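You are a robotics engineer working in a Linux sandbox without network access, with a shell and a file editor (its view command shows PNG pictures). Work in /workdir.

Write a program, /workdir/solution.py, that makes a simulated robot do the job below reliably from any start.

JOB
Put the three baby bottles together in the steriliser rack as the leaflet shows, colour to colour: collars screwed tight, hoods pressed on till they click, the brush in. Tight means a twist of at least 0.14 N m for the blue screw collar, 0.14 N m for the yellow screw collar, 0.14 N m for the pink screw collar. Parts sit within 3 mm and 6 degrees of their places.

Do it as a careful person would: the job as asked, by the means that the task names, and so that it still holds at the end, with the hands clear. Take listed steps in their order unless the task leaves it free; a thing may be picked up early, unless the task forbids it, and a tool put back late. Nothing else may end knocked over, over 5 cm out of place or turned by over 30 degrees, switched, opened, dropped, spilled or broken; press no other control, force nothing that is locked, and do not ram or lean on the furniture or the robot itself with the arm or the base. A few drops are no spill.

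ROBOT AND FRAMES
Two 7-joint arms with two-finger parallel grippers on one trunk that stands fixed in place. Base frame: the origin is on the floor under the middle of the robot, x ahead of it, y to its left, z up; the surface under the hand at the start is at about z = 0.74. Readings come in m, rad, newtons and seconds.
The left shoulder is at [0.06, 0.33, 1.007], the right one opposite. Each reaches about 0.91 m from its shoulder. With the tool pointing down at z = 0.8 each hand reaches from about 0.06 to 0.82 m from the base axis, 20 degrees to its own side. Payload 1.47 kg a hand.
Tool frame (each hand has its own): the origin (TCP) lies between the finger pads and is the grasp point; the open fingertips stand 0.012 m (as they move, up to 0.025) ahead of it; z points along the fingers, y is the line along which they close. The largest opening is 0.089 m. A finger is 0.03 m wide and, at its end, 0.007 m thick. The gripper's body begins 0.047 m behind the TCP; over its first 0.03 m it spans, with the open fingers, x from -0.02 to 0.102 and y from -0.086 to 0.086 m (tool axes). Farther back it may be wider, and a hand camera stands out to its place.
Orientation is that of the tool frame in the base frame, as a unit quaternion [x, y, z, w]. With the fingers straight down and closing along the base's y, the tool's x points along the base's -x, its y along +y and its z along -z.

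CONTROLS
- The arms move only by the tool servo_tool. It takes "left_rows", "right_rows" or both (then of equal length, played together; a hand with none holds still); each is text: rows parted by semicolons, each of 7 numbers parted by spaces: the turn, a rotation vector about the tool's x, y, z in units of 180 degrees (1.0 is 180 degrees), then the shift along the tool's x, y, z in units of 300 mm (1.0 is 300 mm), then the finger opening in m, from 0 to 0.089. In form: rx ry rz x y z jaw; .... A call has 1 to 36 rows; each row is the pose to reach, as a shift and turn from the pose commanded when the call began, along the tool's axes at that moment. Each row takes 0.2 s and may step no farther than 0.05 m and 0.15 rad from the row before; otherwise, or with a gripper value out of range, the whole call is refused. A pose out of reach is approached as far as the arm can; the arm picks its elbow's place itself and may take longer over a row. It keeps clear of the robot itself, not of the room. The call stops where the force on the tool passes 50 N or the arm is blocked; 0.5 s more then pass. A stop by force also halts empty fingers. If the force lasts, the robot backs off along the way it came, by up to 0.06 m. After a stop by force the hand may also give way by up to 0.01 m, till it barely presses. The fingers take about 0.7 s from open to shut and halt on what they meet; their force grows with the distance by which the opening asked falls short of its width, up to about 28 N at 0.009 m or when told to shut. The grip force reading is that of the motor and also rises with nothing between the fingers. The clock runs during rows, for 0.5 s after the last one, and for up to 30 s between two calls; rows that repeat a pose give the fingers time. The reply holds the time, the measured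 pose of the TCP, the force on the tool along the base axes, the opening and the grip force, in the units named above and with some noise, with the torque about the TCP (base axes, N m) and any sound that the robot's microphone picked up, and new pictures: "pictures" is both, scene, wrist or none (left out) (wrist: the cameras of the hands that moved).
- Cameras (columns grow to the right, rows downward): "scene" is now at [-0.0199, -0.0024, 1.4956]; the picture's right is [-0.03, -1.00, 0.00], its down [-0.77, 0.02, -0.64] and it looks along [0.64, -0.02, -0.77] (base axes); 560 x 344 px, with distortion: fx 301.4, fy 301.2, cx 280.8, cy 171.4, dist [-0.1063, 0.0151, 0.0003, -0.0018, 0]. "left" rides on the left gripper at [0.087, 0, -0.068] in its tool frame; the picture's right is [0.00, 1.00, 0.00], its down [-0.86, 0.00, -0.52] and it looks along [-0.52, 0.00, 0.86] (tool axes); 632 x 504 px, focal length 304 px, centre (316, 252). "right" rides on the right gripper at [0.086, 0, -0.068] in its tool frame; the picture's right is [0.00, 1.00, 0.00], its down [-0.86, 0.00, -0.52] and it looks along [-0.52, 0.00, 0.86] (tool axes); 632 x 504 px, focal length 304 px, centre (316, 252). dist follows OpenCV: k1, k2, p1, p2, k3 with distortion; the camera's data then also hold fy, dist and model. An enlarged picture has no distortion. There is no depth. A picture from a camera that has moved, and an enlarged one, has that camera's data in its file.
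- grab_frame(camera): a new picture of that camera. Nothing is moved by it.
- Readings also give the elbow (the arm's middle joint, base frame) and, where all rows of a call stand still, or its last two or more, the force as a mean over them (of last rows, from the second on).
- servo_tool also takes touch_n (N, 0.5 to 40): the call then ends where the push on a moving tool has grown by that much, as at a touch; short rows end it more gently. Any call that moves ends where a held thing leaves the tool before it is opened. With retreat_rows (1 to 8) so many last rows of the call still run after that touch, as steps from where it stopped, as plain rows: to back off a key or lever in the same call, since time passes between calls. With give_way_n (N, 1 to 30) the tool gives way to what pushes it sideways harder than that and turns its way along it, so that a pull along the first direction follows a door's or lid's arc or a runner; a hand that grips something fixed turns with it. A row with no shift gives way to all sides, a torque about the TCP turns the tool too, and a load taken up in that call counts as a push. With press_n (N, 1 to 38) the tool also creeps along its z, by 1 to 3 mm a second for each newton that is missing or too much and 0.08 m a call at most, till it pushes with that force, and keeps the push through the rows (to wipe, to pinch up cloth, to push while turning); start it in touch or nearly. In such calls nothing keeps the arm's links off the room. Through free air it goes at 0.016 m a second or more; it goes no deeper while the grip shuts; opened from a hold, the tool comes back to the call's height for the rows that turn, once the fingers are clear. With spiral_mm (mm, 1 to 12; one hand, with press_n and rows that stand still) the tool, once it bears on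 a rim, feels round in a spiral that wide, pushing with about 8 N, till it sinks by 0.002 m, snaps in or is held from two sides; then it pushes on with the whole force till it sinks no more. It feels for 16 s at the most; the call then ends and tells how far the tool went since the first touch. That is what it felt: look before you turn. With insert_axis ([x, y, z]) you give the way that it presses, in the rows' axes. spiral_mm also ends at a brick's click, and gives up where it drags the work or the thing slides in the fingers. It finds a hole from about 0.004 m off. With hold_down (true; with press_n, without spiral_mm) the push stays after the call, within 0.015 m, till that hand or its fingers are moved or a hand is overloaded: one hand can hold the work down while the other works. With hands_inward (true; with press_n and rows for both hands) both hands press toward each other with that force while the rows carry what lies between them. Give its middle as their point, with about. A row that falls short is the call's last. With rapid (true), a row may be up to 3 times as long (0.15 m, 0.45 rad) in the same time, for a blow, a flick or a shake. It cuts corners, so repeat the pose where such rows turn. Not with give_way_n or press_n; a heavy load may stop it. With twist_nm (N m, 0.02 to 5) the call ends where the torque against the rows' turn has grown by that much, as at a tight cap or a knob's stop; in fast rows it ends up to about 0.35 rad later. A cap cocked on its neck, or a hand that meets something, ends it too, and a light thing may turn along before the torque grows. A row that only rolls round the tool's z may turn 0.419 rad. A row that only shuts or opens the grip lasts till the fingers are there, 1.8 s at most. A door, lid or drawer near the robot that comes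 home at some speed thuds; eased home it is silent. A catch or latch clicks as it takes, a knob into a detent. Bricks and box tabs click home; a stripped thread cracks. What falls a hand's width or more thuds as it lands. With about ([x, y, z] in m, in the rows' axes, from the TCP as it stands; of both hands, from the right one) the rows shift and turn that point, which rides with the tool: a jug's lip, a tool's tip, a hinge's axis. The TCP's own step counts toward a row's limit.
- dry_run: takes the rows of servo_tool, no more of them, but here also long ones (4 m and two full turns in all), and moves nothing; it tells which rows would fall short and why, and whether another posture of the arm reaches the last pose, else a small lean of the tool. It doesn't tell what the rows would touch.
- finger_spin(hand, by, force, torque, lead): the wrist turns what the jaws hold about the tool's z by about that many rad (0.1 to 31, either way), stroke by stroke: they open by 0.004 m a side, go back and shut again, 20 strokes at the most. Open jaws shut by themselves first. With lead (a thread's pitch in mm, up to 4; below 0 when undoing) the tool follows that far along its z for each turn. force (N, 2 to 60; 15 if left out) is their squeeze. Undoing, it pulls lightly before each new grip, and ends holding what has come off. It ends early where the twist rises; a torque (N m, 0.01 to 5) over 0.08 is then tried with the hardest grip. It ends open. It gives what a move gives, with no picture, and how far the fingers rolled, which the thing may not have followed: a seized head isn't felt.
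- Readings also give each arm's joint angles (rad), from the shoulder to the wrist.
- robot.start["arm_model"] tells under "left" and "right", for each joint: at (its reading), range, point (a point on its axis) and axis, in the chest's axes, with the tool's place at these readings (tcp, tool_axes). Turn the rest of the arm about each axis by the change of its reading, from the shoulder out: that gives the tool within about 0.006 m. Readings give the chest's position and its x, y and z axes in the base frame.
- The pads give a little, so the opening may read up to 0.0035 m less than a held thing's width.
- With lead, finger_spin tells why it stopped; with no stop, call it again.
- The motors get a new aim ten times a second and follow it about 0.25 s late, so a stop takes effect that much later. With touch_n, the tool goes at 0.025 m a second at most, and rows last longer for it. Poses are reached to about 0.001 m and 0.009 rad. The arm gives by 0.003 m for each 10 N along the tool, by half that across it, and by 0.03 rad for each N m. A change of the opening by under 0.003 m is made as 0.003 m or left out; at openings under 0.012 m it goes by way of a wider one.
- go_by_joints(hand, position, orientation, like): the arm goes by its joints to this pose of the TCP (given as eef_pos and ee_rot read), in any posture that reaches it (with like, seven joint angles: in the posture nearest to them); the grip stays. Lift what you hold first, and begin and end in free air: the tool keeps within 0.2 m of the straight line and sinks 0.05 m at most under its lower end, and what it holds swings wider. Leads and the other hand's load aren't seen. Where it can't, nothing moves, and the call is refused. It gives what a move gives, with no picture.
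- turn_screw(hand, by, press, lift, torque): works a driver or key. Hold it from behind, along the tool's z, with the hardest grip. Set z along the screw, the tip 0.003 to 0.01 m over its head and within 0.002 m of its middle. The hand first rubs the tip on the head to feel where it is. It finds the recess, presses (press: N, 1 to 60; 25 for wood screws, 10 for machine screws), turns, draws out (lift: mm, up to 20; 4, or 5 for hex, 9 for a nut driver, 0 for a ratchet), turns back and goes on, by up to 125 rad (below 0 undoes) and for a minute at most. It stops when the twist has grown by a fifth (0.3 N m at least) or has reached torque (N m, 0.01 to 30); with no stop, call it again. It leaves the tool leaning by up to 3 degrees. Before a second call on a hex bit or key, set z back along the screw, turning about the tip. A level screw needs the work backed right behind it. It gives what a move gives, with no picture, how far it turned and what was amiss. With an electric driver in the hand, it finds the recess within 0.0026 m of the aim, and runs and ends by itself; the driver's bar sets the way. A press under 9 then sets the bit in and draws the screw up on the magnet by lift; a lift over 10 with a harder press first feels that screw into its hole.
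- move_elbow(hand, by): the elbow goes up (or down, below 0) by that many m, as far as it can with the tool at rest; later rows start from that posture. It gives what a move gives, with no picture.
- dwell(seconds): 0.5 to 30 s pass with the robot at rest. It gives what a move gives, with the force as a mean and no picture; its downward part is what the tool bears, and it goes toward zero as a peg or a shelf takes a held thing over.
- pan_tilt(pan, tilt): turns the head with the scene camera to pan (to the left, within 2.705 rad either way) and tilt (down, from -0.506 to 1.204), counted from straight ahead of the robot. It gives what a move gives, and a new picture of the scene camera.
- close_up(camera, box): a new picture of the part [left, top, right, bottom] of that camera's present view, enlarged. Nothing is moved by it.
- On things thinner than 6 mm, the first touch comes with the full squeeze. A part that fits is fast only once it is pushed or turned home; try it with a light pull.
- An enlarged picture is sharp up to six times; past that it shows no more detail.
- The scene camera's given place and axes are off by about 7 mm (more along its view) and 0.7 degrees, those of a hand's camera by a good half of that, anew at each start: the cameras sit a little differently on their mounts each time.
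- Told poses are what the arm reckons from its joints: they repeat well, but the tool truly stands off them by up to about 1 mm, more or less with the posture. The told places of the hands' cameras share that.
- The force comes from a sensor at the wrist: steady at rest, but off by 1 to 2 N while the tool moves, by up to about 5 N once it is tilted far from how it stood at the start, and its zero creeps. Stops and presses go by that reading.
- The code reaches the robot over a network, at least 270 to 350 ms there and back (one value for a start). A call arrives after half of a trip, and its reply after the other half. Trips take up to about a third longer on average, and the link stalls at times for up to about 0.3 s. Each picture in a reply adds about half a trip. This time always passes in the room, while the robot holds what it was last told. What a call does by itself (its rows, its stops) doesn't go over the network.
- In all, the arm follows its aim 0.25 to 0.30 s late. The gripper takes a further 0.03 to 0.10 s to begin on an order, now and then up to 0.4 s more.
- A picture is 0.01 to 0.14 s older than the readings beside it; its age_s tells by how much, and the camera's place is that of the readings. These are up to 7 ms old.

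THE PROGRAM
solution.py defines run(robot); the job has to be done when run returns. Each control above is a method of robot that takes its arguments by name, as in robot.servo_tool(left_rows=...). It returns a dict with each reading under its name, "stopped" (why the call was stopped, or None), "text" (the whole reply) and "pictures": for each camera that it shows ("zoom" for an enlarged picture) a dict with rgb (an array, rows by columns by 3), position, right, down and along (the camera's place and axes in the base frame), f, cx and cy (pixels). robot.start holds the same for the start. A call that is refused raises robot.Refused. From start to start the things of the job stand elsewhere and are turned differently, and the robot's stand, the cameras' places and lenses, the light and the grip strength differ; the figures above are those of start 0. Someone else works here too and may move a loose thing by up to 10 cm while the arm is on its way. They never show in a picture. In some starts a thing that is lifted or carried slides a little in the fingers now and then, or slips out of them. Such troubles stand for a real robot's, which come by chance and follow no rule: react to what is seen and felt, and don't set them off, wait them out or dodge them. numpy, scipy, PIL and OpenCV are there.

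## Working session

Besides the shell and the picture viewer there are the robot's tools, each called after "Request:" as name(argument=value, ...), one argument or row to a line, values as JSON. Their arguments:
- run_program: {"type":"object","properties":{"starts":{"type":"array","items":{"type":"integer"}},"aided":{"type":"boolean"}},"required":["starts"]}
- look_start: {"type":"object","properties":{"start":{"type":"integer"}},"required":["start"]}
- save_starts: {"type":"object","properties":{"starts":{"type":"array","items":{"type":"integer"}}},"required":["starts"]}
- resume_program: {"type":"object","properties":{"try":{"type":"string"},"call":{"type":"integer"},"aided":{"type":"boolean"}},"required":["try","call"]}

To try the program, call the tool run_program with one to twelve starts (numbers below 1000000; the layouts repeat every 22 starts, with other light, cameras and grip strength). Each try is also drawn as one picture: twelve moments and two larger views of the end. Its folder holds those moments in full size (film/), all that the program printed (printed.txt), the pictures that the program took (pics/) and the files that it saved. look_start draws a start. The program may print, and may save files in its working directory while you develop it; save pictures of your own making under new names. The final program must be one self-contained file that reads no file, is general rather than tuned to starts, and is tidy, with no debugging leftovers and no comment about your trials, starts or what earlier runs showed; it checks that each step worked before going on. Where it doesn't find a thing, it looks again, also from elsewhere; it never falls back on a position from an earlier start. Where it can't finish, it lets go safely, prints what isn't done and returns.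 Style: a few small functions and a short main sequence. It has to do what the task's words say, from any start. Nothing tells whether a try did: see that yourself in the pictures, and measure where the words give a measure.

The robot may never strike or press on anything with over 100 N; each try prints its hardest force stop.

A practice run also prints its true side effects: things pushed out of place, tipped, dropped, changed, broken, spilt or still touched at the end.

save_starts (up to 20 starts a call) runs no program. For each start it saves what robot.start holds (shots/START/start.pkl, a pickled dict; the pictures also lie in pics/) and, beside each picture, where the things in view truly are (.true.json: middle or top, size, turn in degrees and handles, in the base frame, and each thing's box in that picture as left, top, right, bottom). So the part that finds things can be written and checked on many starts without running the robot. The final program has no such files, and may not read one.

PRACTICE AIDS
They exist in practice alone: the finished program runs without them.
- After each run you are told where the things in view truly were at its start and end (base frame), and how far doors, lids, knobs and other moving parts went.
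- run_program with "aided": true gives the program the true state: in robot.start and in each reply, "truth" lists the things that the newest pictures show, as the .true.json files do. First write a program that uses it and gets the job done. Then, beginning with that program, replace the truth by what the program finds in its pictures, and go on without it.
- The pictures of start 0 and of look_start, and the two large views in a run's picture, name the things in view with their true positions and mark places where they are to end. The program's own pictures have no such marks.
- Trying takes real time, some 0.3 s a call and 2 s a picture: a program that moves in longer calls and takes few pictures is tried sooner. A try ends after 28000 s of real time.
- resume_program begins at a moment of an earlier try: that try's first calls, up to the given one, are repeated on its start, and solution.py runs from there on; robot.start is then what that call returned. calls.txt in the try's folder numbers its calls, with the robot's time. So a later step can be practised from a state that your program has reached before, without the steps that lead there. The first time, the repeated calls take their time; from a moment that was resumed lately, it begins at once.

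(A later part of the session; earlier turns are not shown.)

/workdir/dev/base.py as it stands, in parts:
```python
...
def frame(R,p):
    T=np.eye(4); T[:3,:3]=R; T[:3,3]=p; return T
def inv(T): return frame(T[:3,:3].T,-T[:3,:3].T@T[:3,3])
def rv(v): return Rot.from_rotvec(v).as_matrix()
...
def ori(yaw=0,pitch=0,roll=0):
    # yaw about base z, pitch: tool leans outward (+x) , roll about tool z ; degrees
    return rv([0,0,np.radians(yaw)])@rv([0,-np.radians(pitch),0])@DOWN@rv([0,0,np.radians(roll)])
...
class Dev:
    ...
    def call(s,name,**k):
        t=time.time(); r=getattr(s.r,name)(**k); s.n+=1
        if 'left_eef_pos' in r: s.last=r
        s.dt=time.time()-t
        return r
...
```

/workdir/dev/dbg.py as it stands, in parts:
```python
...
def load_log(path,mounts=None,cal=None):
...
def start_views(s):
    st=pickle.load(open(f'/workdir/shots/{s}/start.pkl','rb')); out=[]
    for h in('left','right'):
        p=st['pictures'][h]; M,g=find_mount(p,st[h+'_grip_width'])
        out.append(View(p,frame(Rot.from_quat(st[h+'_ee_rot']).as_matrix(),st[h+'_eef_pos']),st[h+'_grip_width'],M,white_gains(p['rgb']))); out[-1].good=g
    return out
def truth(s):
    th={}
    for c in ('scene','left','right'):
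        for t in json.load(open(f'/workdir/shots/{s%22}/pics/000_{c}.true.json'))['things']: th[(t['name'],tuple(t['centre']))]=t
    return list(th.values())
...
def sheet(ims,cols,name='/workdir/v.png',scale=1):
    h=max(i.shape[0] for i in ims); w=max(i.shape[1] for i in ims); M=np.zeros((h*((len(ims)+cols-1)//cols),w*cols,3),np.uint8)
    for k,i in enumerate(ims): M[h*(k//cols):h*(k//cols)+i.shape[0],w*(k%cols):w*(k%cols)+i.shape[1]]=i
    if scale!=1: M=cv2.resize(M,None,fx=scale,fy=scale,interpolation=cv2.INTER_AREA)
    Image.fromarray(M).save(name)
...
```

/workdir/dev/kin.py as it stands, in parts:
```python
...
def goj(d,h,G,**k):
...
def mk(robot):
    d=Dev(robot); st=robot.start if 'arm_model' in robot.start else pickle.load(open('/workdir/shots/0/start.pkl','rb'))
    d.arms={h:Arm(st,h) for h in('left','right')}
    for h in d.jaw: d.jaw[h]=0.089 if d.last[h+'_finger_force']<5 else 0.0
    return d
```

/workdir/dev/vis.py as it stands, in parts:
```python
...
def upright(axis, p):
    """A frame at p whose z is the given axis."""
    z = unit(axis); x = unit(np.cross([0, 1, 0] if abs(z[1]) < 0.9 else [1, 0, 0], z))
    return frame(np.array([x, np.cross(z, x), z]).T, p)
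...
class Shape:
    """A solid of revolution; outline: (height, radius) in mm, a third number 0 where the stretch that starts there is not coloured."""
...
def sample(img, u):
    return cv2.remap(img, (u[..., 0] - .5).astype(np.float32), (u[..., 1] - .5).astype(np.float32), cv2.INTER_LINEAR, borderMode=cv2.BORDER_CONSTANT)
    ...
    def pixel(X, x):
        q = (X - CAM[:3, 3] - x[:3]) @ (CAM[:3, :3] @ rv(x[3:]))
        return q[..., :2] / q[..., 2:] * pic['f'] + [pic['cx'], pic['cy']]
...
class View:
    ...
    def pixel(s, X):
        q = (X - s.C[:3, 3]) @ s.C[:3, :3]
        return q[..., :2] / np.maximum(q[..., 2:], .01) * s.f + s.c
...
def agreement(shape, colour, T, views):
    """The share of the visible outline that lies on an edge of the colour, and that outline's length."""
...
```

```bash
cd /workdir/dev; cat dbg.py e4.py py mont.py; cat ba.py
```

```text
import json
def load_log(path,mounts=None,cal=None):
    L=pickle.load(open(path,'rb')); V={}; M={}; G={}
    st=pickle.load(open('/workdir/shots/%s/start.pkl'%path.split('start')[1].split('/')[0],'rb'))
    for h in('left','right'): M[h],g=find_mount(st['pictures'][h],st[h+'_grip_width']); G[h]=white_gains(st['pictures'][h]['rgb'])
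    for p in L:
        h=p['hand']; s=p['state']
        if h=='scene': continue
        V[p['name']]=View(p,frame(Rot.from_quat(s[h+'_ee_rot']).as_matrix(),s[h+'_eef_pos']),s[h+'_grip_width'],M[h],G[h]); V[p['name']].state=s; V[p['name']].raw=p
    return V
def start_views(s):
    st=pickle.load(open(f'/workdir/shots/{s}/start.pkl','rb')); out=[]
    for h in('left','right'):
        p=st['pictures'][h]; M,g=find_mount(p,st[h+'_grip_width'])
        out.append(View(p,frame(Rot.from_quat(st[h+'_ee_rot']).as_matrix(),st[h+'_eef_pos']),st[h+'_grip_width'],M,white_gains(p['rgb']))); out[-1].good=g
    return out
def truth(s):
    th={}
    for c in ('scene','left','right'):
        for t in json.load(open(f'/workdir/shots/{s%22}/pics/000_{c}.true.json'))['things']: th[(t['name'],tuple(t['centre']))]=t
    return list(th.values())
def draw(view,items,k=1,rings=False,gamma=0.8):
    im=(255*np.clip(view.rgb,0,1)**gamma*(0.6+0.4*view.free[...,None])).astype(np.uint8); im=cv2.resize(im,None,fx=k,fy=k,interpolation=cv2.INTER_CUBIC)
    for shape,T in items:
        if rings:
            V=carry(T,shape.V); e=carry(inv(T),view.C[:3,3]); a=np.arctan2(e[1],e[0])
            for sg in(1,-1):
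                t=a+sg*np.arccos(np.clip(shape.zr[:,1]/np.hypot(*e[:2]),0,1)); P=view.pixel(carry(T,np.c_[shape.zr[:,1]*np.cos(t),shape.zr[:,1]*np.sin(t),shape.zr[:,0]]))
                cv2.polylines(im,[((P*k-.5)*16).astype(np.int32)],False,(255,255,255),1,cv2.LINE_AA,4)
        o=outline(shape,T,view)
        if o is None: continue
        for u in view.pixel(o[0]): cv2.circle(im,tuple(((u*k-.5)*16).astype(int)),14,(255,0,0),-1,cv2.LINE_AA,4)
    return im
def sheet(ims,cols,name='/workdir/v.png',scale=1):
    h=max(i.shape[0] for i in ims); w=max(i.shape[1] for i in ims); M=np.zeros((h*((len(ims)+cols-1)//cols),w*cols,3),np.uint8)
    for k,i in enumerate(ims): M[h*(k//cols):h*(k//cols)+i.shape[0],w*(k%cols):w*(k%cols)+i.shape[1]]=i
    if scale!=1: M=cv2.resize(M,None,fx=scale,fy=scale,interpolation=cv2.INTER_AREA)
    Image.fromarray(M).save(name)
def show(T): return f"{T[:3,3]} axis {T[:3,2]} tilt {np.degrees(np.arccos(np.clip(T[2,2],-1,1))):.1f}"
KIND={'bottle':'bottle','collar':'collar','hood':'hood','tube':'vent','teat':'teat','brush':'brush','rack':'rack'}
def kc(t):
    w=t['name'].split(); k=KIND[w[-1]]
    return k,(w[0] if k in('bottle','collar','hood') else 'orange' if k=='teat' else 'teal')
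def survey_views(s,run='008'):
    V=load_log(f'/workdir/runs/{run}_start{s}/log.pkl'); V['sl'],V['sr']=start_views(s); return V
def both(d,GL,GR,name):
    L=d.rows('left',[GL]); R=d.rows('right',[GR]); n=max(len(L),len(R))+1
    L+=[GL]*(n-len(L)); R+=[GR]*(n-len(R))
    r=d.call('servo_tool',left_rows=d.text('left',L),right_rows=d.text('right',R),pictures='wrist')
    if r['stopped'] or 'reach' in r['text']: print(name,r['stopped'],d.extra(r))
    for h in('left','right'):
        p=dict(r['pictures'][h]); p['name']=name+h[0]; p['hand']=h; p['state']={k:v for k,v in r.items() if k not in('pictures','text')}; d.log.append(p)
    return r
def run(robot):
    d=mk(robot)
    both(d,frame(ori(90),[0.55,0.24,1.03]),frame(ori(-90),[0.55,-0.14,1.03]),'a')
    both(d,frame(ori(0,30,-179),[0.62,0.45,1.0]),frame(ori(0,30,179),[0.58,-0.06,1.0]),'b')
    both(d,frame(ori(0,30,180),[0.60,0.18,1.0]),frame(ori(0,30,180),[0.63,-0.34,1.0]),'c')
    r=both(d,frame(ori(0,10,180),[0.46,0.36,1.0]),frame(ori(0,10,180),[0.46,-0.24,1.0]),'d')
    pickle.dump(d.log,open('log.pkl','wb')); print(r['left_joint angles'],r['right_joint angles'],time.time()-d.t0)
#!/bin/bash
cd /workdir; cat dev/base.py dev/kin.py dev/vis.py dev/dbg.py - > /tmp/run_$$.py; python3 /tmp/run_$$.py; rm /tmp/run_$$.py
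import sys
from PIL import Image
out,cols,scale=sys.argv[1],int(sys.argv[2]),float(sys.argv[3]); fs=sys.argv[4:]
ims=[Image.open(f).convert('RGB') for f in fs]
w=int(max(i.width for i in ims)*scale); h=int(max(i.height for i in ims)*scale)
M=Image.new('RGB',(w*cols,h*((len(ims)+cols-1)//cols)))
for k,i in enumerate(ims): M.paste(i.resize((int(i.width*scale),int(i.height*scale)),Image.LANCZOS),(w*(k%cols),h*(k//cols)))
M.save(out)
import scipy.sparse as sp
from scipy.sparse.linalg import spsolve
S=[0,1,2,3,5,10,12,13,15,18,19,21]
DATA={s:survey_views(s) for s in S}
for V in DATA.values():
    for v in V.values(): v.raw=None; v.mask={k:m.astype(np.uint8) for k,m in v.mask.items()}
class LM(dict):
    def __getitem__(s,k): return dict.__getitem__(s,k).astype(np.float32)
for V in DATA.values():
    for v in V.values(): v.mask=LM(v.mask); v.C0=v.C.copy()
OUT={k:[list(map(float,p)) for p in v] for k,v in OUT.items()}
OUT0={k:np.array([p[:2] for p in v]) for k,v in OUT.items()}
P={}; SG={}
def par(key,sig):
    if key not in P: P[key]=np.zeros(len(sig)); SG[key]=np.array(sig,float)
    return key
items=[]
for s in S:
    for i,t in enumerate(truth(s)):
        k,c=kc(t)
        if k=='rack' or t['tilt']!=0: continue
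        items.append((s,i,k,c,np.array([*t['centre'][:2],0.752 if t['foot_top_z'][0]>.75 else 0.74]),[.3,.3,.05]))
    vs=list(DATA[s].values())
    for c,dy in(('pink',-.096),('yellow',0),('blue',.096)):
        ys=np.arange(-.1,.2,.01); sc=[agreement(SHAPES['ring'],'yellow',upright(UP,[.544,y+.003,.757]),vs[:4])[0] for y in ys] if c=='pink' else sc
        y=ys[np.argmax(sc)]+.003
        T=fit(SHAPES['ring'],c,upright(UP,[.544,y+dy,.757]),vs,prior=(.01,.01,.001,.001,.001)); items.append((s,c,'ring',c,np.array([*T[:2,3],.758]),[2,2,.01]))
for it in range(4):
    SH={k:Shape([[*(np.array(p[:2])+P.get(('prof',k),np.zeros(2*len(v)))[2*j:2*j+2]),*p[2:]] for j,p in enumerate(v)]) for k,v in OUT.items()}
    blocks=[]; R=[]; W=[]; n0=0
    for s,i,k,c,p,sg in items:
        kp=par(('part',s,i),sg); T=upright(UP,p+P[kp]/1000)
        kz=par(('ringz',),[3]); 
        if k=='ring': T[2,3]+=P[kz][0]/1000
        prof=OUT0[k]+P.get(('prof',k),np.zeros(2*len(OUT0[k]))).reshape(-1,2)
        for n,v in DATA[s].items():
            h=n[1]; km=par(('mount',),[3,3,3,5,5,5]); ki=par(('inst',s,h),[.5,.5,.5,3,3,3]); kv=par(('view',s,n),[.3,.3,.3]); kw=par(('world',h),[2,2,2]); kb=par(('bias',),[1]); kf=par(('focal',s,h),[.001])
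            m=(P[km]+P[ki])/1000; v.C=v.C0@frame(rv(m[3:]),m[:3]); v.C[:3,3]+=(P[kv]+P[kw])/1000
            if np.linalg.norm(v.C[:3,3]-p)>.5: continue
            e=edges(SH[k],c,T,v,.004 if it==0 else .002)
            if e is None or e[4].sum()<10 or e[4].mean()<.6: continue
            X,nn,ln,d,f,sc=e; X,nn,ln,d=X[f],nn[f],ln[f],d[f]; u=v.pixel(X)
            jac=lambda D:((v.pixel(X+D*1e-4)-u)*nn).sum(1)/1e-4/1000
            Jw=np.array([jac(a) for a in np.eye(3)]).T
            Jm=-np.array([jac(v.C[:3,a]) for a in range(3)]+[jac(np.cross(v.C[:3,a],X-v.C[:3,3])) for a in range(3)]).T
            L=carry(inv(T),X)*1000; zr=np.c_[L[:,2],np.hypot(L[:,0],L[:,1])]; rad=np.c_[L[:,:2]/(zr[:,1:]+1e-9),0*zr[:,0]]@T[:3,:3].T
            A,B=prof[:-1],prof[1:]; t=np.clip(((zr[:,None]-A)*(B-A)).sum(-1)/((B-A)**2).sum(-1),0,1); ds=np.linalg.norm(A+t[...,None]*(B-A)-zr[:,None],axis=-1); j=ds.argmin(1); t=t[np.arange(len(j)),j]
            Jp=np.zeros((len(j),len(prof),2)); g=np.c_[Jw[:,2],jac(rad)]; Jp[np.arange(len(j)),j]+=g*(1-t)[:,None]; Jp[np.arange(len(j)),j+1]+=g*t[:,None]
            sig=np.ones((len(prof),2))*.7; sig[OUT0[k][:,1]==0,1]=.001; sig[OUT0[k][:,0]==0,0]=.001 if k!='ring' else .001; sig[OUT0[k][:,0]==OUT0[k][:,0].max(),0]=.2 if k!='ring' else 2
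            kq=par(('prof',k),sig.ravel())
            d=d-P[kb][0]
            bl=[(kp,Jw),(km,Jm),(ki,Jm),(kv,-Jw),(kw,-Jw),(kq,Jp.reshape(len(j),-1)),(kb,np.ones((len(j),1)))]+([(kz,Jw[:,2:])] if k=='ring' else [])
            blocks.append((n0,bl)); n0+=len(d); R.append(d); W.append(np.sqrt(ln/.006)/.4/(1+(d/(2 if it==0 else .8))**2))
    R=np.concatenate(R); W=np.concatenate(W); off={}; o=0
    for k in P: off[k]=o; o+=len(P[k])
    I=[];Jc=[];Vv=[]
    for n0,bl in blocks:
        for k,M in bl:
            a,b=np.nonzero(M); I.append(a+n0); Jc.append(b+off[k]); Vv.append(M[a,b])
    A=sp.diags(W)@sp.csr_matrix((np.concatenate(Vv),(np.concatenate(I),np.concatenate(Jc))),shape=(len(R),o))
    x0=np.concatenate(list(P.values())); sg=np.concatenate([SG[k] for k in P])
    dx=np.linalg.solve((A.T@A).toarray()+np.diag(1/sg**2),A.T@(W*R)-x0/sg**2)
    for k in P: P[k]=P[k]+dx[off[k]:off[k]+len(P[k])]
    print(it,len(R),np.median(np.abs(R)),'mount',P['mount',],'bias',P['bias',],P['ringz',],P['world','l'],P['world','r'])
print('inst sd',np.std([v for k,v in P.items() if k[0]=='inst'],0),'view sd',np.std([v for k,v in P.items() if k[0]=='view'],0))
for k in OUT: print(k,np.round(OUT0[k]+P['prof',k].reshape(-1,2),1).tolist())
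for s,i,k,c,p,sg in items:
    if k=='ring' and s<4: print(s,c,p+P['part',s,i]/1000)
for n in 'abcds':
    print(n,[np.round(np.mean([P['view',s,n+h] for s in S],0),2) for h in 'lr'])
```

View /workdir/start0/pics/000_scene.png

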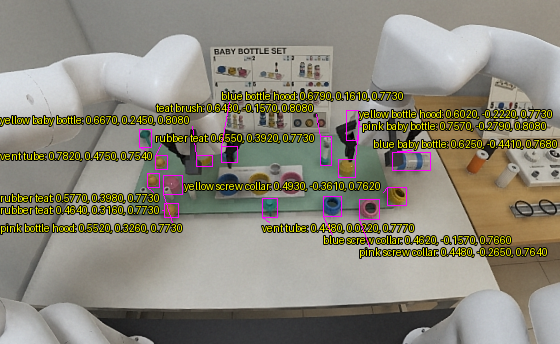

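```bash
cd /workdir; dev/py <<'E'
for s in (7,):
    for t in truth(s): print({k:v for k,v in t.items() if k!='box'})
E
cat dev/e2.py; ls runs/004_start0 runs/005_start7
```

```text
{'name': 'blue baby bottle', 'centre': [0.727, -0.112, 0.808], 'size': [0.055, 0.055, 0.112], 'yaw': -14.0, 'tilt': 0, 'foot_top_z': [0.752, 0.864]}
{'name': 'vent tube', 'centre': [0.706, 0.464, 0.766], 'size': [0.041, 0.041, 0.075], 'yaw': 96.0, 'tilt': 74, 'foot_top_z': [0.736, 0.796]}
{'name': 'rubber teat', 'centre': [0.491, 0.338, 0.773], 'size': [0.04, 0.04, 0.042], 'yaw': -165.0, 'tilt': 0, 'foot_top_z': [0.752, 0.794]}
{'name': 'yellow baby bottle', 'centre': [0.693, 0.088, 0.808], 'size': [0.055, 0.055, 0.112], 'yaw': 15.0, 'tilt': 0, 'foot_top_z': [0.752, 0.864]}
{'name': 'vent tube', 'centre': [0.642, 0.311, 0.766], 'size': [0.041, 0.041, 0.075], 'yaw': 127.0, 'tilt': 74, 'foot_top_z': [0.736, 0.796]}
{'name': 'rubber teat', 'centre': [0.569, 0.275, 0.773], 'size': [0.04, 0.04, 0.042], 'yaw': 83.0, 'tilt': 0, 'foot_top_z': [0.752, 0.794]}
{'name': 'pink baby bottle', 'centre': [0.697, -0.246, 0.808], 'size': [0.055, 0.055, 0.112], 'yaw': 79.0, 'tilt': 0, 'foot_top_z': [0.752, 0.864]}
{'name': 'vent tube', 'centre': [0.451, 0.074, 0.777], 'size': [0.041, 0.041, 0.075], 'yaw': -28.0, 'tilt': 0, 'foot_top_z': [0.74, 0.815]}
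{'name': 'rubber teat', 'centre': [0.681, 0.381, 0.773], 'size': [0.04, 0.04, 0.042], 'yaw': 15.0, 'tilt': 0, 'foot_top_z': [0.752, 0.794]}
{'name': 'teat brush', 'centre': [0.723, 0.023, 0.808], 'size': [0.028, 0.028, 0.112], 'yaw': 90.0, 'tilt': 0, 'foot_top_z': [0.752, 0.864]}
{'name': 'blue screw collar', 'centre': [0.469, -0.133, 0.766], 'size': [0.052, 0.052, 0.029], 'yaw': 142.0, 'tilt': 0, 'foot_top_z': [0.752, 0.781]}
{'name': 'blue bottle hood', 'centre': [0.759, 0.384, 0.773], 'size': [0.049, 0.049, 0.043], 'yaw': 32.0, 'tilt': 0, 'foot_top_z': [0.752, 0.795]}
{'name': 'yellow screw collar', 'centre': [0.516, -0.263, 0.766], 'size': [0.052, 0.052, 0.029], 'yaw': 84.0, 'tilt': 0, 'foot_top_z': [0.752, 0.781]}
{'name': 'yellow bottle hood', 'centre': [0.609, -0.294, 0.773], 'size': [0.049, 0.049, 0.043], 'yaw': 117.0, 'tilt': 0, 'foot_top_z': [0.752, 0.795]}
{'name': 'pink screw collar', 'centre': [0.608, -0.092, 0.766], 'size': [0.052, 0.052, 0.029], 'yaw': 90.0, 'tilt': 0, 'foot_top_z': [0.752, 0.781]}
{'name': 'pink bottle hood', 'centre': [0.442, 0.19, 0.769], 'size': [0.049, 0.049, 0.043], 'yaw': -2.0, 'tilt': 22, 'foot_top_z': [0.739, 0.798]}
def run(robot):
    d=mk(robot)
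    S=np.array([0.40,0.0,1.02])
    goj(d,'left',frame(ori(180),[0.40,0.40,1.05]))
    goj(d,'right',frame(ori(90),S))
    V=campose(S+[0,0,0.06],ori(-90,59),0.3); goj(d,'left',V)
    for j in(0.089,0.055,0.04,0.02,0.0):
        d.move('right',d.T('right'),jaw=j); d.shot('left',f'g{int(j*1000)}'); d.shot('right',f'f{int(j*1000)}')
    d.move('right',frame(ori(180),S),jaw=0.089); d.shot('left','gside')
    d.shot('scene','sc')
    V=campose(S+[0,0,-0.02],ori(-90,59),0.22); d.move('left',V)
    for name,p,z,o in [('collar',[0.469,-0.133],0.774,.075),('hood',[0.609,-0.294],0.776,.075),('vent',[0.451,0.074],0.822,.05),('brush',[0.723,0.023],0.85,.05)]:
        G=frame(ori(180 if name!='brush' else 200),[*p,z])
        if name in('vent','brush'): d.move('left',frame(V[:3,:3],V[:3,3]+[-0.05,0.15,0.03]))
        d.move('right',up(G,0.2),jaw=o); d.move('right',up(G,0.03),quiet=True); d.move('right',G,touch_n=4)
        d.move('right',d.T('right'),jaw=0.0); d.shot('right',name+'_in')
        d.move('right',up(G,0.22),frame(ori(110),S))
        if name in('vent','brush'): d.move('left',V)
        c=S+[0,0,-0.01 if name in('collar','hood') else -0.035]
        d.zoomat('left',name+'_side',c,0.09 if name in('collar','hood') else 0.13)
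        d.move('right',frame(rv([0.7,0,0])@ori(110),S)); d.zoomat('left',name+'_under',c+[0,0.01,0.005],0.1 if name in('collar','hood') else 0.13)
        if name in('vent','brush'): d.move('left',frame(V[:3,:3],V[:3,3]+[-0.05,0.15,0.03]))
        d.move('right',up(G,0.22),up(G,0.01),quiet=True); d.move('right',G,touch_n=3); d.move('right',d.T('right'),jaw=o); d.move('right',up(G,0.2),quiet=True)
        d.done()
runs/004_start0:
calls.txt
film
film.png
log.pkl
pics
printed.txt
r0.png
r1.png
r2.png
r3.png
r4.png
r5.png
r6.png
rz0.png
rz1.png
rz2.png
rz3.png
rz4.png
rz5.png
rz6.png
sc.png
solution.py

runs/005_start7:
brush_in.png
brush_side.png
brush_under.png
calls.txt
collar_in.png
collar_side.png
collar_under.png
f0.png
f20.png
f40.png
f55.png
f89.png
film
film.png
g0.png
g20.png
g40.png
g55.png
g89.png
gside.png
hood_in.png
hood_side.png
hood_under.png
log.pkl
pics
printed.txt
sc.png
solution.py
vent_in.png
vent_side.png
vent_under.png
```

```bash
cd /workdir; python3 dev/mont.py v.png 3 0.8 runs/004_start0/rz{0,1,2,3,4,5}.png; ls runs/003_start0
```

```text
calls.txt
film
film.png
leaf_00.png
leaf_01.png
leaf_02.png
leaf_10.png
leaf_11.png
leaf_12.png
leaf_20.png
leaf_21.png
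leaf_22.png
leaf_all.png
leafl.png
pegs.png
pics
printed.txt
rack.png
solution.py
```

View /workdir/v.png

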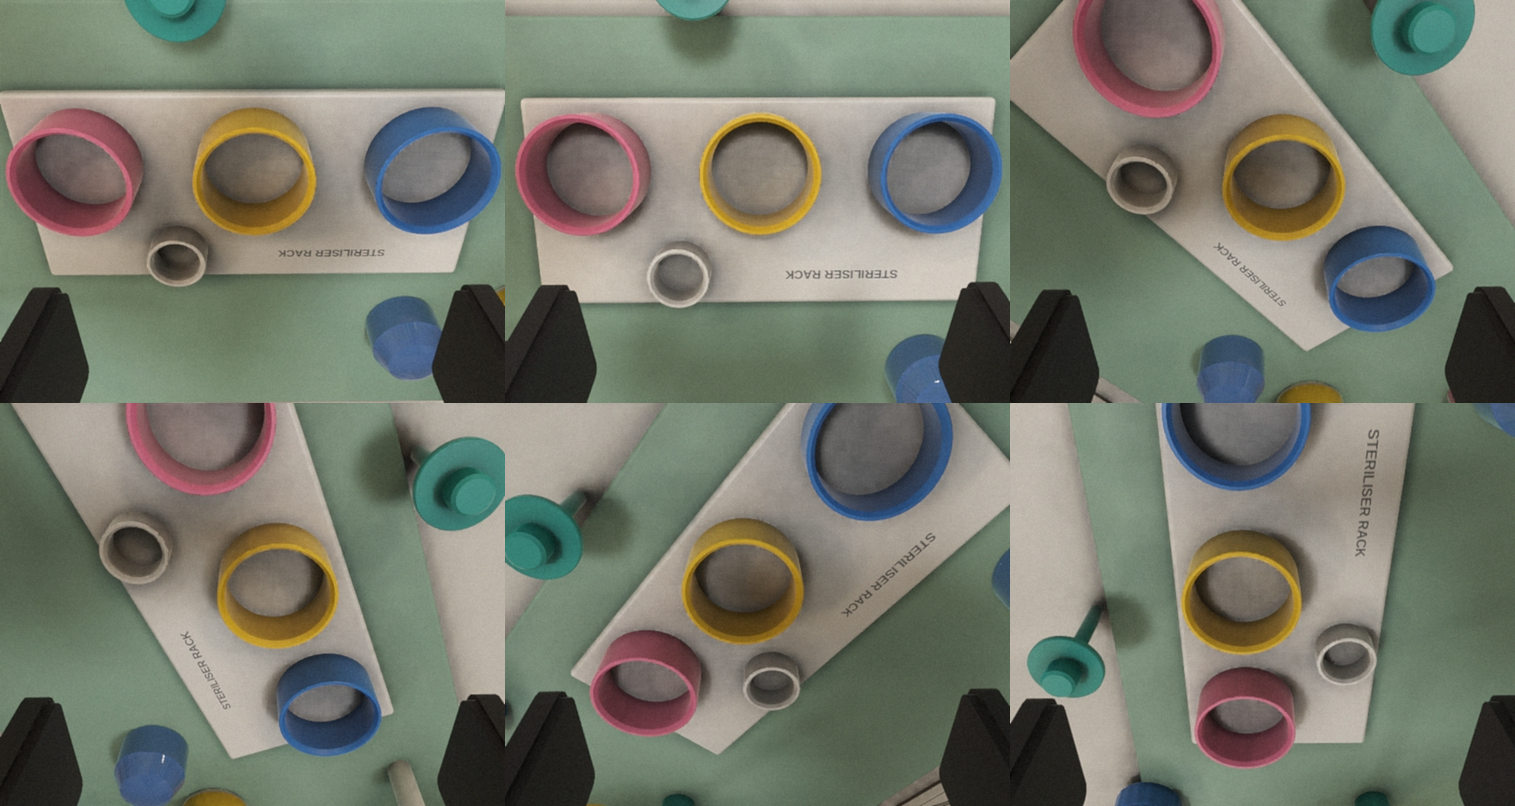

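```bash
cd /workdir; dev/py <<'E'
V=load_log('/workdir/runs/004_start0/log.pkl'); print(V.keys())
vs=[v for n,v in V.items() if n.startswith('rz')]
SHAPES['ring']=Shape([(0,28.5),(0,32),(30,32),(30,28.5),(0,28.5)])
for c,dy in(('pink',-.095),('yellow',0),('blue',.095)):
    T=fit(SHAPES['ring'],c,upright(UP,[.5433,0.003+dy,.758]),vs,prior=(.01,.01,.01,.001,.001)); print(c,T[:3,3],agreement(SHAPES['ring'],c,T,vs))
# socket: rectified top views at several heights
ims=[]
for z in (0.778,0.782,0.786,0.790):
    g=np.arange(-.03,.03,.0002); X,Y=np.meshgrid(0.60-g,-0.045-g,indexing='ij'); P=np.stack([X,Y,z+0*X],-1)
    I=np.mean([sample(v.rgb,v.pixel(P)) for v in vs],0); im=(np.clip(I/I.max(),0,1)*255).astype(np.uint8)
    im[::50,:]=im[::50,:]//2; im[:,::50]=im[:,::50]//2; ims.append(im)
sheet(ims,4,scale=1.3)
E
```

```text
dict_keys(['r0', 'rz0', 'r1', 'rz1', 'r2', 'rz2', 'r3', 'rz3', 'r4', 'rz4', 'r5', 'rz5', 'r6', 'rz6'])
pink [ 0.5433 -0.104   0.7522] (np.float64(0.08644986827477376), np.float64(0.8380486355403125))
yellow [ 0.5409 -0.0022  0.7622] (np.float64(0.02201736313518923), np.float64(2.6761709359115655))
blue [0.539  0.0914 0.7538] (np.float64(0.024752216089290943), np.float64(2.6740072816418605))
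```

View /workdir/v.png

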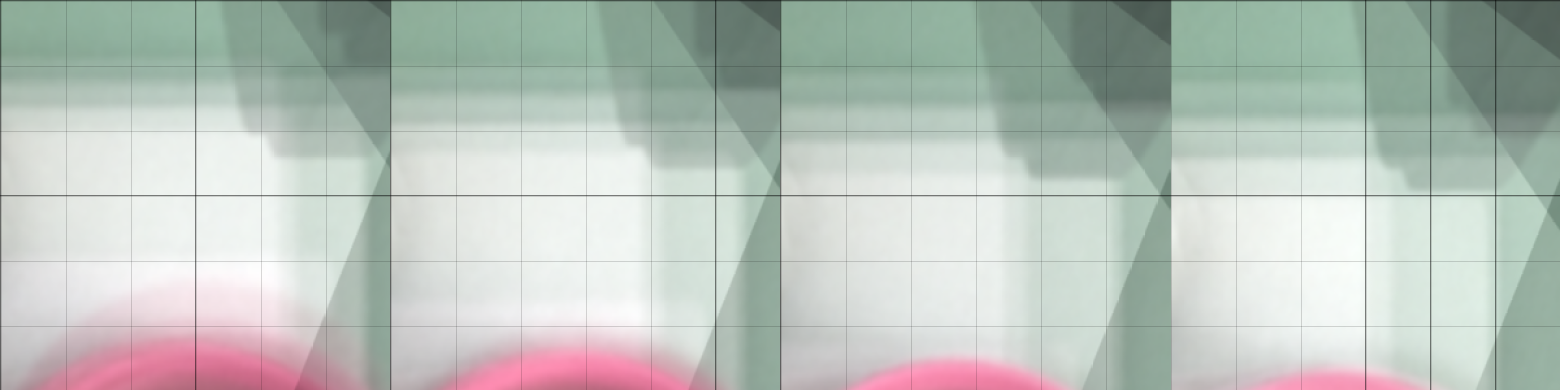

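View /workdir/runs/003_start0/leaf_all.png

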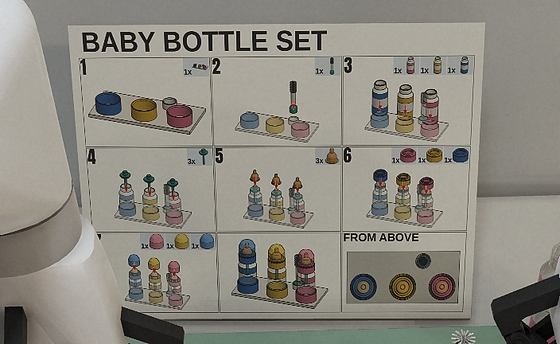

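```bash
cd /workdir; dev/py <<'E'
V=load_log('/workdir/runs/004_start0/log.pkl')
vs=[v for n,v in V.items() if n.startswith('rz')]
for t in truth(0):
    if 'rack' in t['name']: print(t)
SHAPES['ring']=Shape([(0,28.5),(0,32),(30,32),(30,28.5),(0,28.5)])
for c,dy in(('pink',-.095),('yellow',0),('blue',.095)):
    T=fit(SHAPES['ring'],c,upright(UP,[.5433,0.053+dy,.758]),vs,prior=(.01,.01,.01,.001,.001)); print(c,T[:3,3],agreement(SHAPES['ring'],c,T,vs))
ims=[]
for z in (0.778,0.781,0.784,0.787):
    g=np.arange(-.03,.03,.0002); X,Y=np.meshgrid(0.60-g,0.01-g,indexing='ij'); P=np.stack([X,Y,z+0*X],-1)
    I=np.mean([sample(v.rgb,v.pixel(P)) for v in vs],0); im=(np.clip(I/I.max(),0,1)*255).astype(np.uint8)
    im[::50,:]=im[::50,:]//2; im[:,::50]=im[:,::50]//2; ims.append(im)
for z in (0.784,0.786,0.788,0.790):
    g=np.arange(-.0375,.0375,.00025); X,Y=np.meshgrid(0.5433-g,0.053-g,indexing='ij'); P=np.stack([X,Y,z+0*X],-1)
    I=np.mean([sample(v.rgb,v.pixel(P)) for v in vs],0); im=(np.clip(I/I.max(),0,1)*255).astype(np.uint8)
    im[::30,:]=im[::30,:]//2; im[:,::30]=im[:,::30]//2; ims.append(im)
sheet(ims,4,scale=1.3)
E
```

```text
pink [ 0.5429 -0.0424  0.7566] (np.float64(0.680590021242157), np.float64(2.407351234392676))
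yellow [0.5429 0.053  0.756 ] (np.float64(0.6299160870579834), np.float64(2.6204324067994813))
blue [0.5425 0.1485 0.7567] (np.float64(0.5728696579272969), np.float64(2.3558632976711698))
```

View /workdir/v.png

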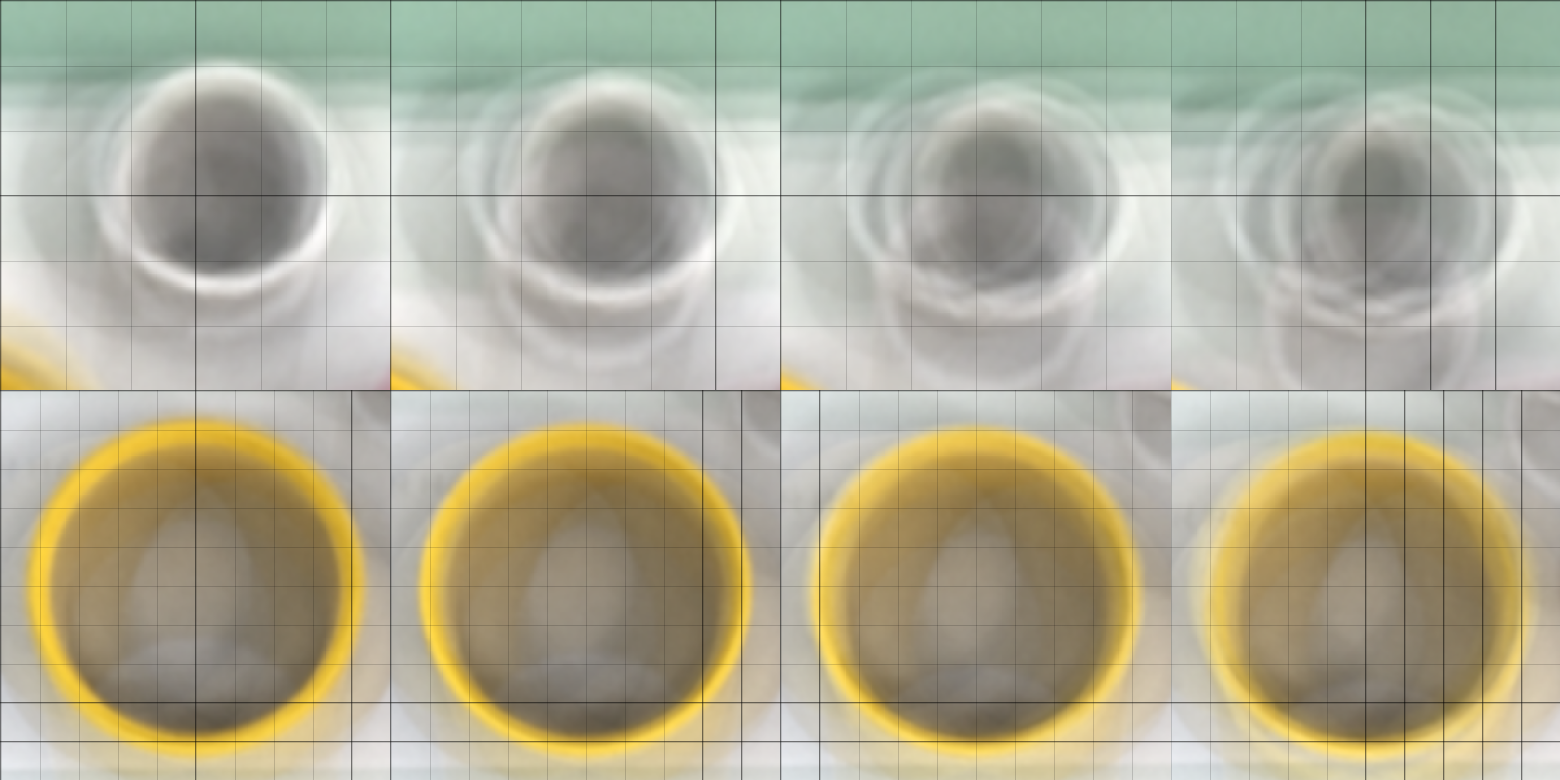

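```bash
cd /workdir
dev/py <<'E'
for s in range(22):
    vs=start_views(s)
    print(s,[t['centre'] for t in truth(s) if 'rack' in t['name']],end=' ')
    if s==7:
        best=max((agreement(SHAPES['ring'],'yellow',upright(UP,[.543,y,.757]),vs)[0],y) for y in np.arange(-.047,.2,.05)); print(best)
        for c,dy in(('pink',-.095),('yellow',0),('blue',.095)):
            T=fit(SHAPES['ring'],c,upright(UP,[.5433,best[1]+dy,.758]),vs,prior=(.01,.01,.001,.001,.001)); print(c,T[:3,3],agreement(SHAPES['ring'],c,T,vs))
E
cat > dev/e5.py <<'E'
def run(robot):
    d=mk(robot); h='right'
    G=frame(ori(180),[0.55,-0.1,0.98]); goj(d,h,G)
    def rel(t,r=(0,0,0),n=1,hold=0,**k):
        rows=[' '.join('%.7f'%v for v in [*(np.array(r)*(i+1)/n/180),*(np.array(t)*(i+1)/n/300),0.089]) for i in range(n)]
        rows+=[rows[-1]]*hold
        rep=d.call('servo_tool',right_rows=';'.join(rows),**k)
        rel.C=rel.C@frame(rv(np.radians(r)),np.array(t)/1000)
        E=inv(rel.C)@d.T(h)
        print(t,r,hold,k,'t',rep['clock'],'err',np.round(E[:3,3]*1000,1),np.round(np.degrees(Rot.from_matrix(E[:3,:3]).as_rotvec()),2),rep[h+'_ft_force'],rep['stopped'])
    rel.C=G
    rel([0,0,0]); rel([0,0,0],hold=4)
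    for i in range(4): rel([.3,0,0])
    for i in range(4): rel([-.3,0,0])
    rel([0,100,0],n=3); rel([0,0,0]); rel([0,0,0])
    rel([0,-100,0],n=3); rel([0,0,0]); rel([0,0,0])
    rel([100,0,0],n=3,hold=3); rel([0,0,0]); rel([-100,0,0],n=3,hold=3); rel([0,0,0])
    rel([0,0,50],n=2); rel([0,0,10]); rel([0,0,10],touch_n=4); rel([0,0,-70],n=2); rel([0,0,0])
    rel([0,0,0],r=(0,0,40),n=3); rel([0,0,0]); rel([0,0,0],r=(0,0,-40),n=3); rel([0,0,0])
    for i in range(3): rel([0,.5,0])
    for i in range(3): rel([0,-.5,0])
E
cd dev; cat base.py kin.py e5.py > ../solution.py
```

```text
0 [] 1 [] 2 [] 3 [] 4 [] 5 [] 6 [] 7 [] (np.float64(0.6128703191933266), np.float64(0.10300000000000002))
pink [0.5425 0.0076 0.759 ] (np.float64(0.7641453093357059), np.float64(0.8058508300321583))
yellow [0.5428 0.1026 0.7592] (np.float64(0.6738234946258058), np.float64(0.8520075478358469))
blue [0.5431 0.1977 0.7603] (np.float64(0.7898996956906423), np.float64(0.470835473491068))
8 [] 9 [[0.565, 0.153, 0.77]] 10 [] 11 [] 12 [] 13 [] 14 [] 15 [[0.565, 0.153, 0.77]] 16 [] 17 [] 18 [] 19 [] 20 [[0.565, 0.053, 0.77]] 21 [] 
```

Request:
run_program(
  starts=[7],
)

```text
start 7: the program ran to its end; ended at 46 s after 36 calls; force stops 0; side effects: none; picture: runs/009_start7/film.png
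truly, at the start (base frame, m): blue baby bottle middle [0.727, -0.112, 0.808], turned -14.0 degrees; vent tube middle [0.706, 0.464, 0.766], turned 96.0 degrees; rubber teat middle [0.491, 0.338, 0.773], turned -165.0 degrees; yellow baby bottle middle [0.693, 0.088, 0.808], turned 15.0 degrees; vent tube middle [0.642, 0.311, 0.766], turned 127.0 degrees; rubber teat middle [0.569, 0.275, 0.773], turned 83.0 degrees; pink baby bottle middle [0.697, -0.246, 0.808], turned 79.0 degrees; vent tube middle [0.451, 0.074, 0.777], turned -28.0 degrees; rubber teat middle [0.681, 0.381, 0.773], turned 15.0 degrees; teat brush middle [0.723, 0.023, 0.808], turned 90.0 degrees; blue screw collar middle [0.469, -0.133, 0.766], turned 142.0 degrees; blue bottle hood middle [0.759, 0.384, 0.773], turned 32.0 degrees; yellow screw collar middle [0.516, -0.263, 0.766], turned 84.0 degrees; yellow bottle hood middle [0.609, -0.294, 0.773], turned 117.0 degrees; pink screw collar middle [0.608, -0.092, 0.766], turned 90.0 degrees; pink bottle hood middle [0.442, 0.19, 0.769], turned -2.0 degrees
truly, at the end (base frame, m): blue baby bottle middle [0.727, -0.112, 0.808], turned -14.0 degrees; vent tube middle [0.706, 0.464, 0.766], turned 96.0 degrees; rubber teat middle [0.491, 0.338, 0.773], turned -165.0 degrees; yellow baby bottle middle [0.693, 0.088, 0.808], turned 15.0 degrees; vent tube middle [0.642, 0.311, 0.766], turned 127.0 degrees; rubber teat middle [0.569, 0.275, 0.773], turned 83.0 degrees; pink baby bottle middle [0.697, -0.246, 0.808], turned 79.0 degrees; vent tube middle [0.451, 0.074, 0.777], turned -28.0 degrees; rubber teat middle [0.681, 0.381, 0.773], turned 15.0 degrees; teat brush middle [0.723, 0.023, 0.808], turned 90.0 degrees; blue screw collar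 middle [0.469, -0.133, 0.766], turned 142.0 degrees; blue bottle hood middle [0.759, 0.384, 0.773], turned 32.0 degrees; yellow screw collar middle [0.516, -0.263, 0.766], turned 84.0 degrees; yellow bottle hood middle [0.609, -0.294, 0.773], turned 117.0 degrees; pink screw collar middle [0.608, -0.092, 0.766], turned 90.0 degrees; pink bottle hood middle [0.442, 0.19, 0.769], turned -2.0 degrees
3, 0, 0] (0, 0, 0) 0 {} t 15.4 err [-0.5  0.2  0.1] [ 0.23 -0.   -0.11] [0.1, -0.1, 0.1] None
[0, 100, 0] (0, 0, 0) 0 {} t 16.9 err [-0.2 -0.4  0. ] [ 0.34 -0.   -0.23] [-0.6, -0.1, -0.2] None
[0, 0, 0] (0, 0, 0) 0 {} t 17.9 err [-0.2  0.   0.3] [ 0.23 -0.   -0.11] [0.0, 0.1, 0.1] None
[0, 0, 0] (0, 0, 0) 0 {} t 19.0 err [-0.1  0.   0.3] [ 0.23 -0.   -0.11] [0.2, 0.0, 0.0] None
[0, -100, 0] (0, 0, 0) 0 {} t 20.4 err [-0.2  0.1 -0.1] [ 0.11 -0.   -0.11] [0.3, -0.1, -0.3] None
[0, 0, 0] (0, 0, 0) 0 {} t 21.5 err [ 0.1 -0.1 -0.3] [ 0.23 -0.   -0.11] [0.1, 0.1, -0.1] None
[0, 0, 0] (0, 0, 0) 0 {} t 22.6 err [ 0.2 -0.1 -0.3] [ 0.23 -0.   -0.11] [0.0, 0.1, 0.0] None
[100, 0, 0] (0, 0, 0) 3 {} t 24.6 err [-0.5  0.1  0. ] [ 0.23 -0.   -0.11] [0.0, -0.1, -0.1] None
[0, 0, 0] (0, 0, 0) 0 {} t 25.7 err [-0.6  0.1  0. ] [ 0.23 -0.   -0.11] [-0.1, -0.1, -0.1] None
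[-100, 0, 0] (0, 0, 0) 3 {} t 27.7 err [-0.3  0.3  0.5] [ 0.23 -0.   -0.11] [0.1, 0.1, 0.1] None
[0, 0, 0] (0, 0, 0) 0 {} t 28.8 err [-0.2  0.2  0.5] [ 0.23 -0.   -0.11] [0.2, 0.2, 0.0] None
[0, 0, 50] (0, 0, 0) 0 {} t 30.0 err [0.2 0.1 0.6] [ 0.23 -0.11 -0.11] [0.1, 0.2, 0.1] None
[0, 0, 10] (0, 0, 0) 0 {} t 31.1 err [ 0.4 -0.1 -1. ] [ 0.23 -0.   -0.11] [0.1, 0.1, 0.3] None
[0, 0, 10] (0, 0, 0) 0 {'touch_n': 4} t 32.3 err [-0.1  0.2 -0.2] [ 0.23 -0.   -0.11] [0.1, 0.3, 0.3] None
[0, 0, -70] (0, 0, 0) 0 {} t 33.7 err [ 0.3  0.2 -0.8] [ 0.23  0.11 -0.11] [-0.1, -0.1, 0.2] None
[0, 0, 0] (0, 0, 0) 0 {} t 34.8 err [0.3 0.2 0.1] [ 0.23 -0.   -0.11] [0.0, -0.2, 0.1] None
[0, 0, 0] (0, 0, 40) 0 {} t 36.2 err [0.4 0.3 0. ] [ 0.22 -0.08  0.24] [-0.3, 0.0, 0.0] None
[0, 0, 0] (0, 0, 0) 0 {} t 37.3 err [0.5 0.3 0. ] [ 0.22 -0.08 -0.01] [0.0, 0.1, -0.2] None
[0, 0, 0] (0, 0, -40) 0 {} t 38.7 err [-0.1  0.7  0.1] [ 0.11 -0.   -0.34] [-0.1, 0.1, -0.1] None
[0, 0, 0] (0, 0, 0) 0 {} t 39.8 err [ 0.2  0.5 -0.1] [ 0.11 -0.   -0.11] [0.0, -0.1, 0.0] None
[0, 0.5, 0] (0, 0, 0) 0 {} t 40.8 err [ 0.2  0.  -0.1] [ 0.23 -0.   -0.11] [0.0, 0.1, 0.0] None
[0, 0.5, 0] (0, 0, 0) 0 {} t 41.9 err [ 0.2  0.4 -0.1] [ 0.23 -0.   -0.11] [0.0, 0.1, 0.0] None
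[0, 0.5, 0] (0, 0, 0) 0 {} t 43.0 err [ 0.2 -0.2 -0.2] [ 0.23 -0.   -0.11] [-0.1, 0.1, 0.0] None
[0, -0.5, 0] (0, 0, 0) 0 {} t 44.0 err [ 0.2  0.3 -0.2] [ 0.11 -0.   -0.11] [0.1, 0.1, -0.1] None
[0, -0.5, 0] (0, 0, 0) 0 {} t 45.0 err [ 0.2 -0.2 -0.1] [ 0.11 -0.   -0.11] [0.1, 0.0, -0.1] None
[0, -0.5, 0] (0, 0, 0) 0 {} t 46.1 err [ 0.2  0.4 -0.1] [ 0.23 -0.   -0.11] [0.1, -0.1, 0.0] None
```

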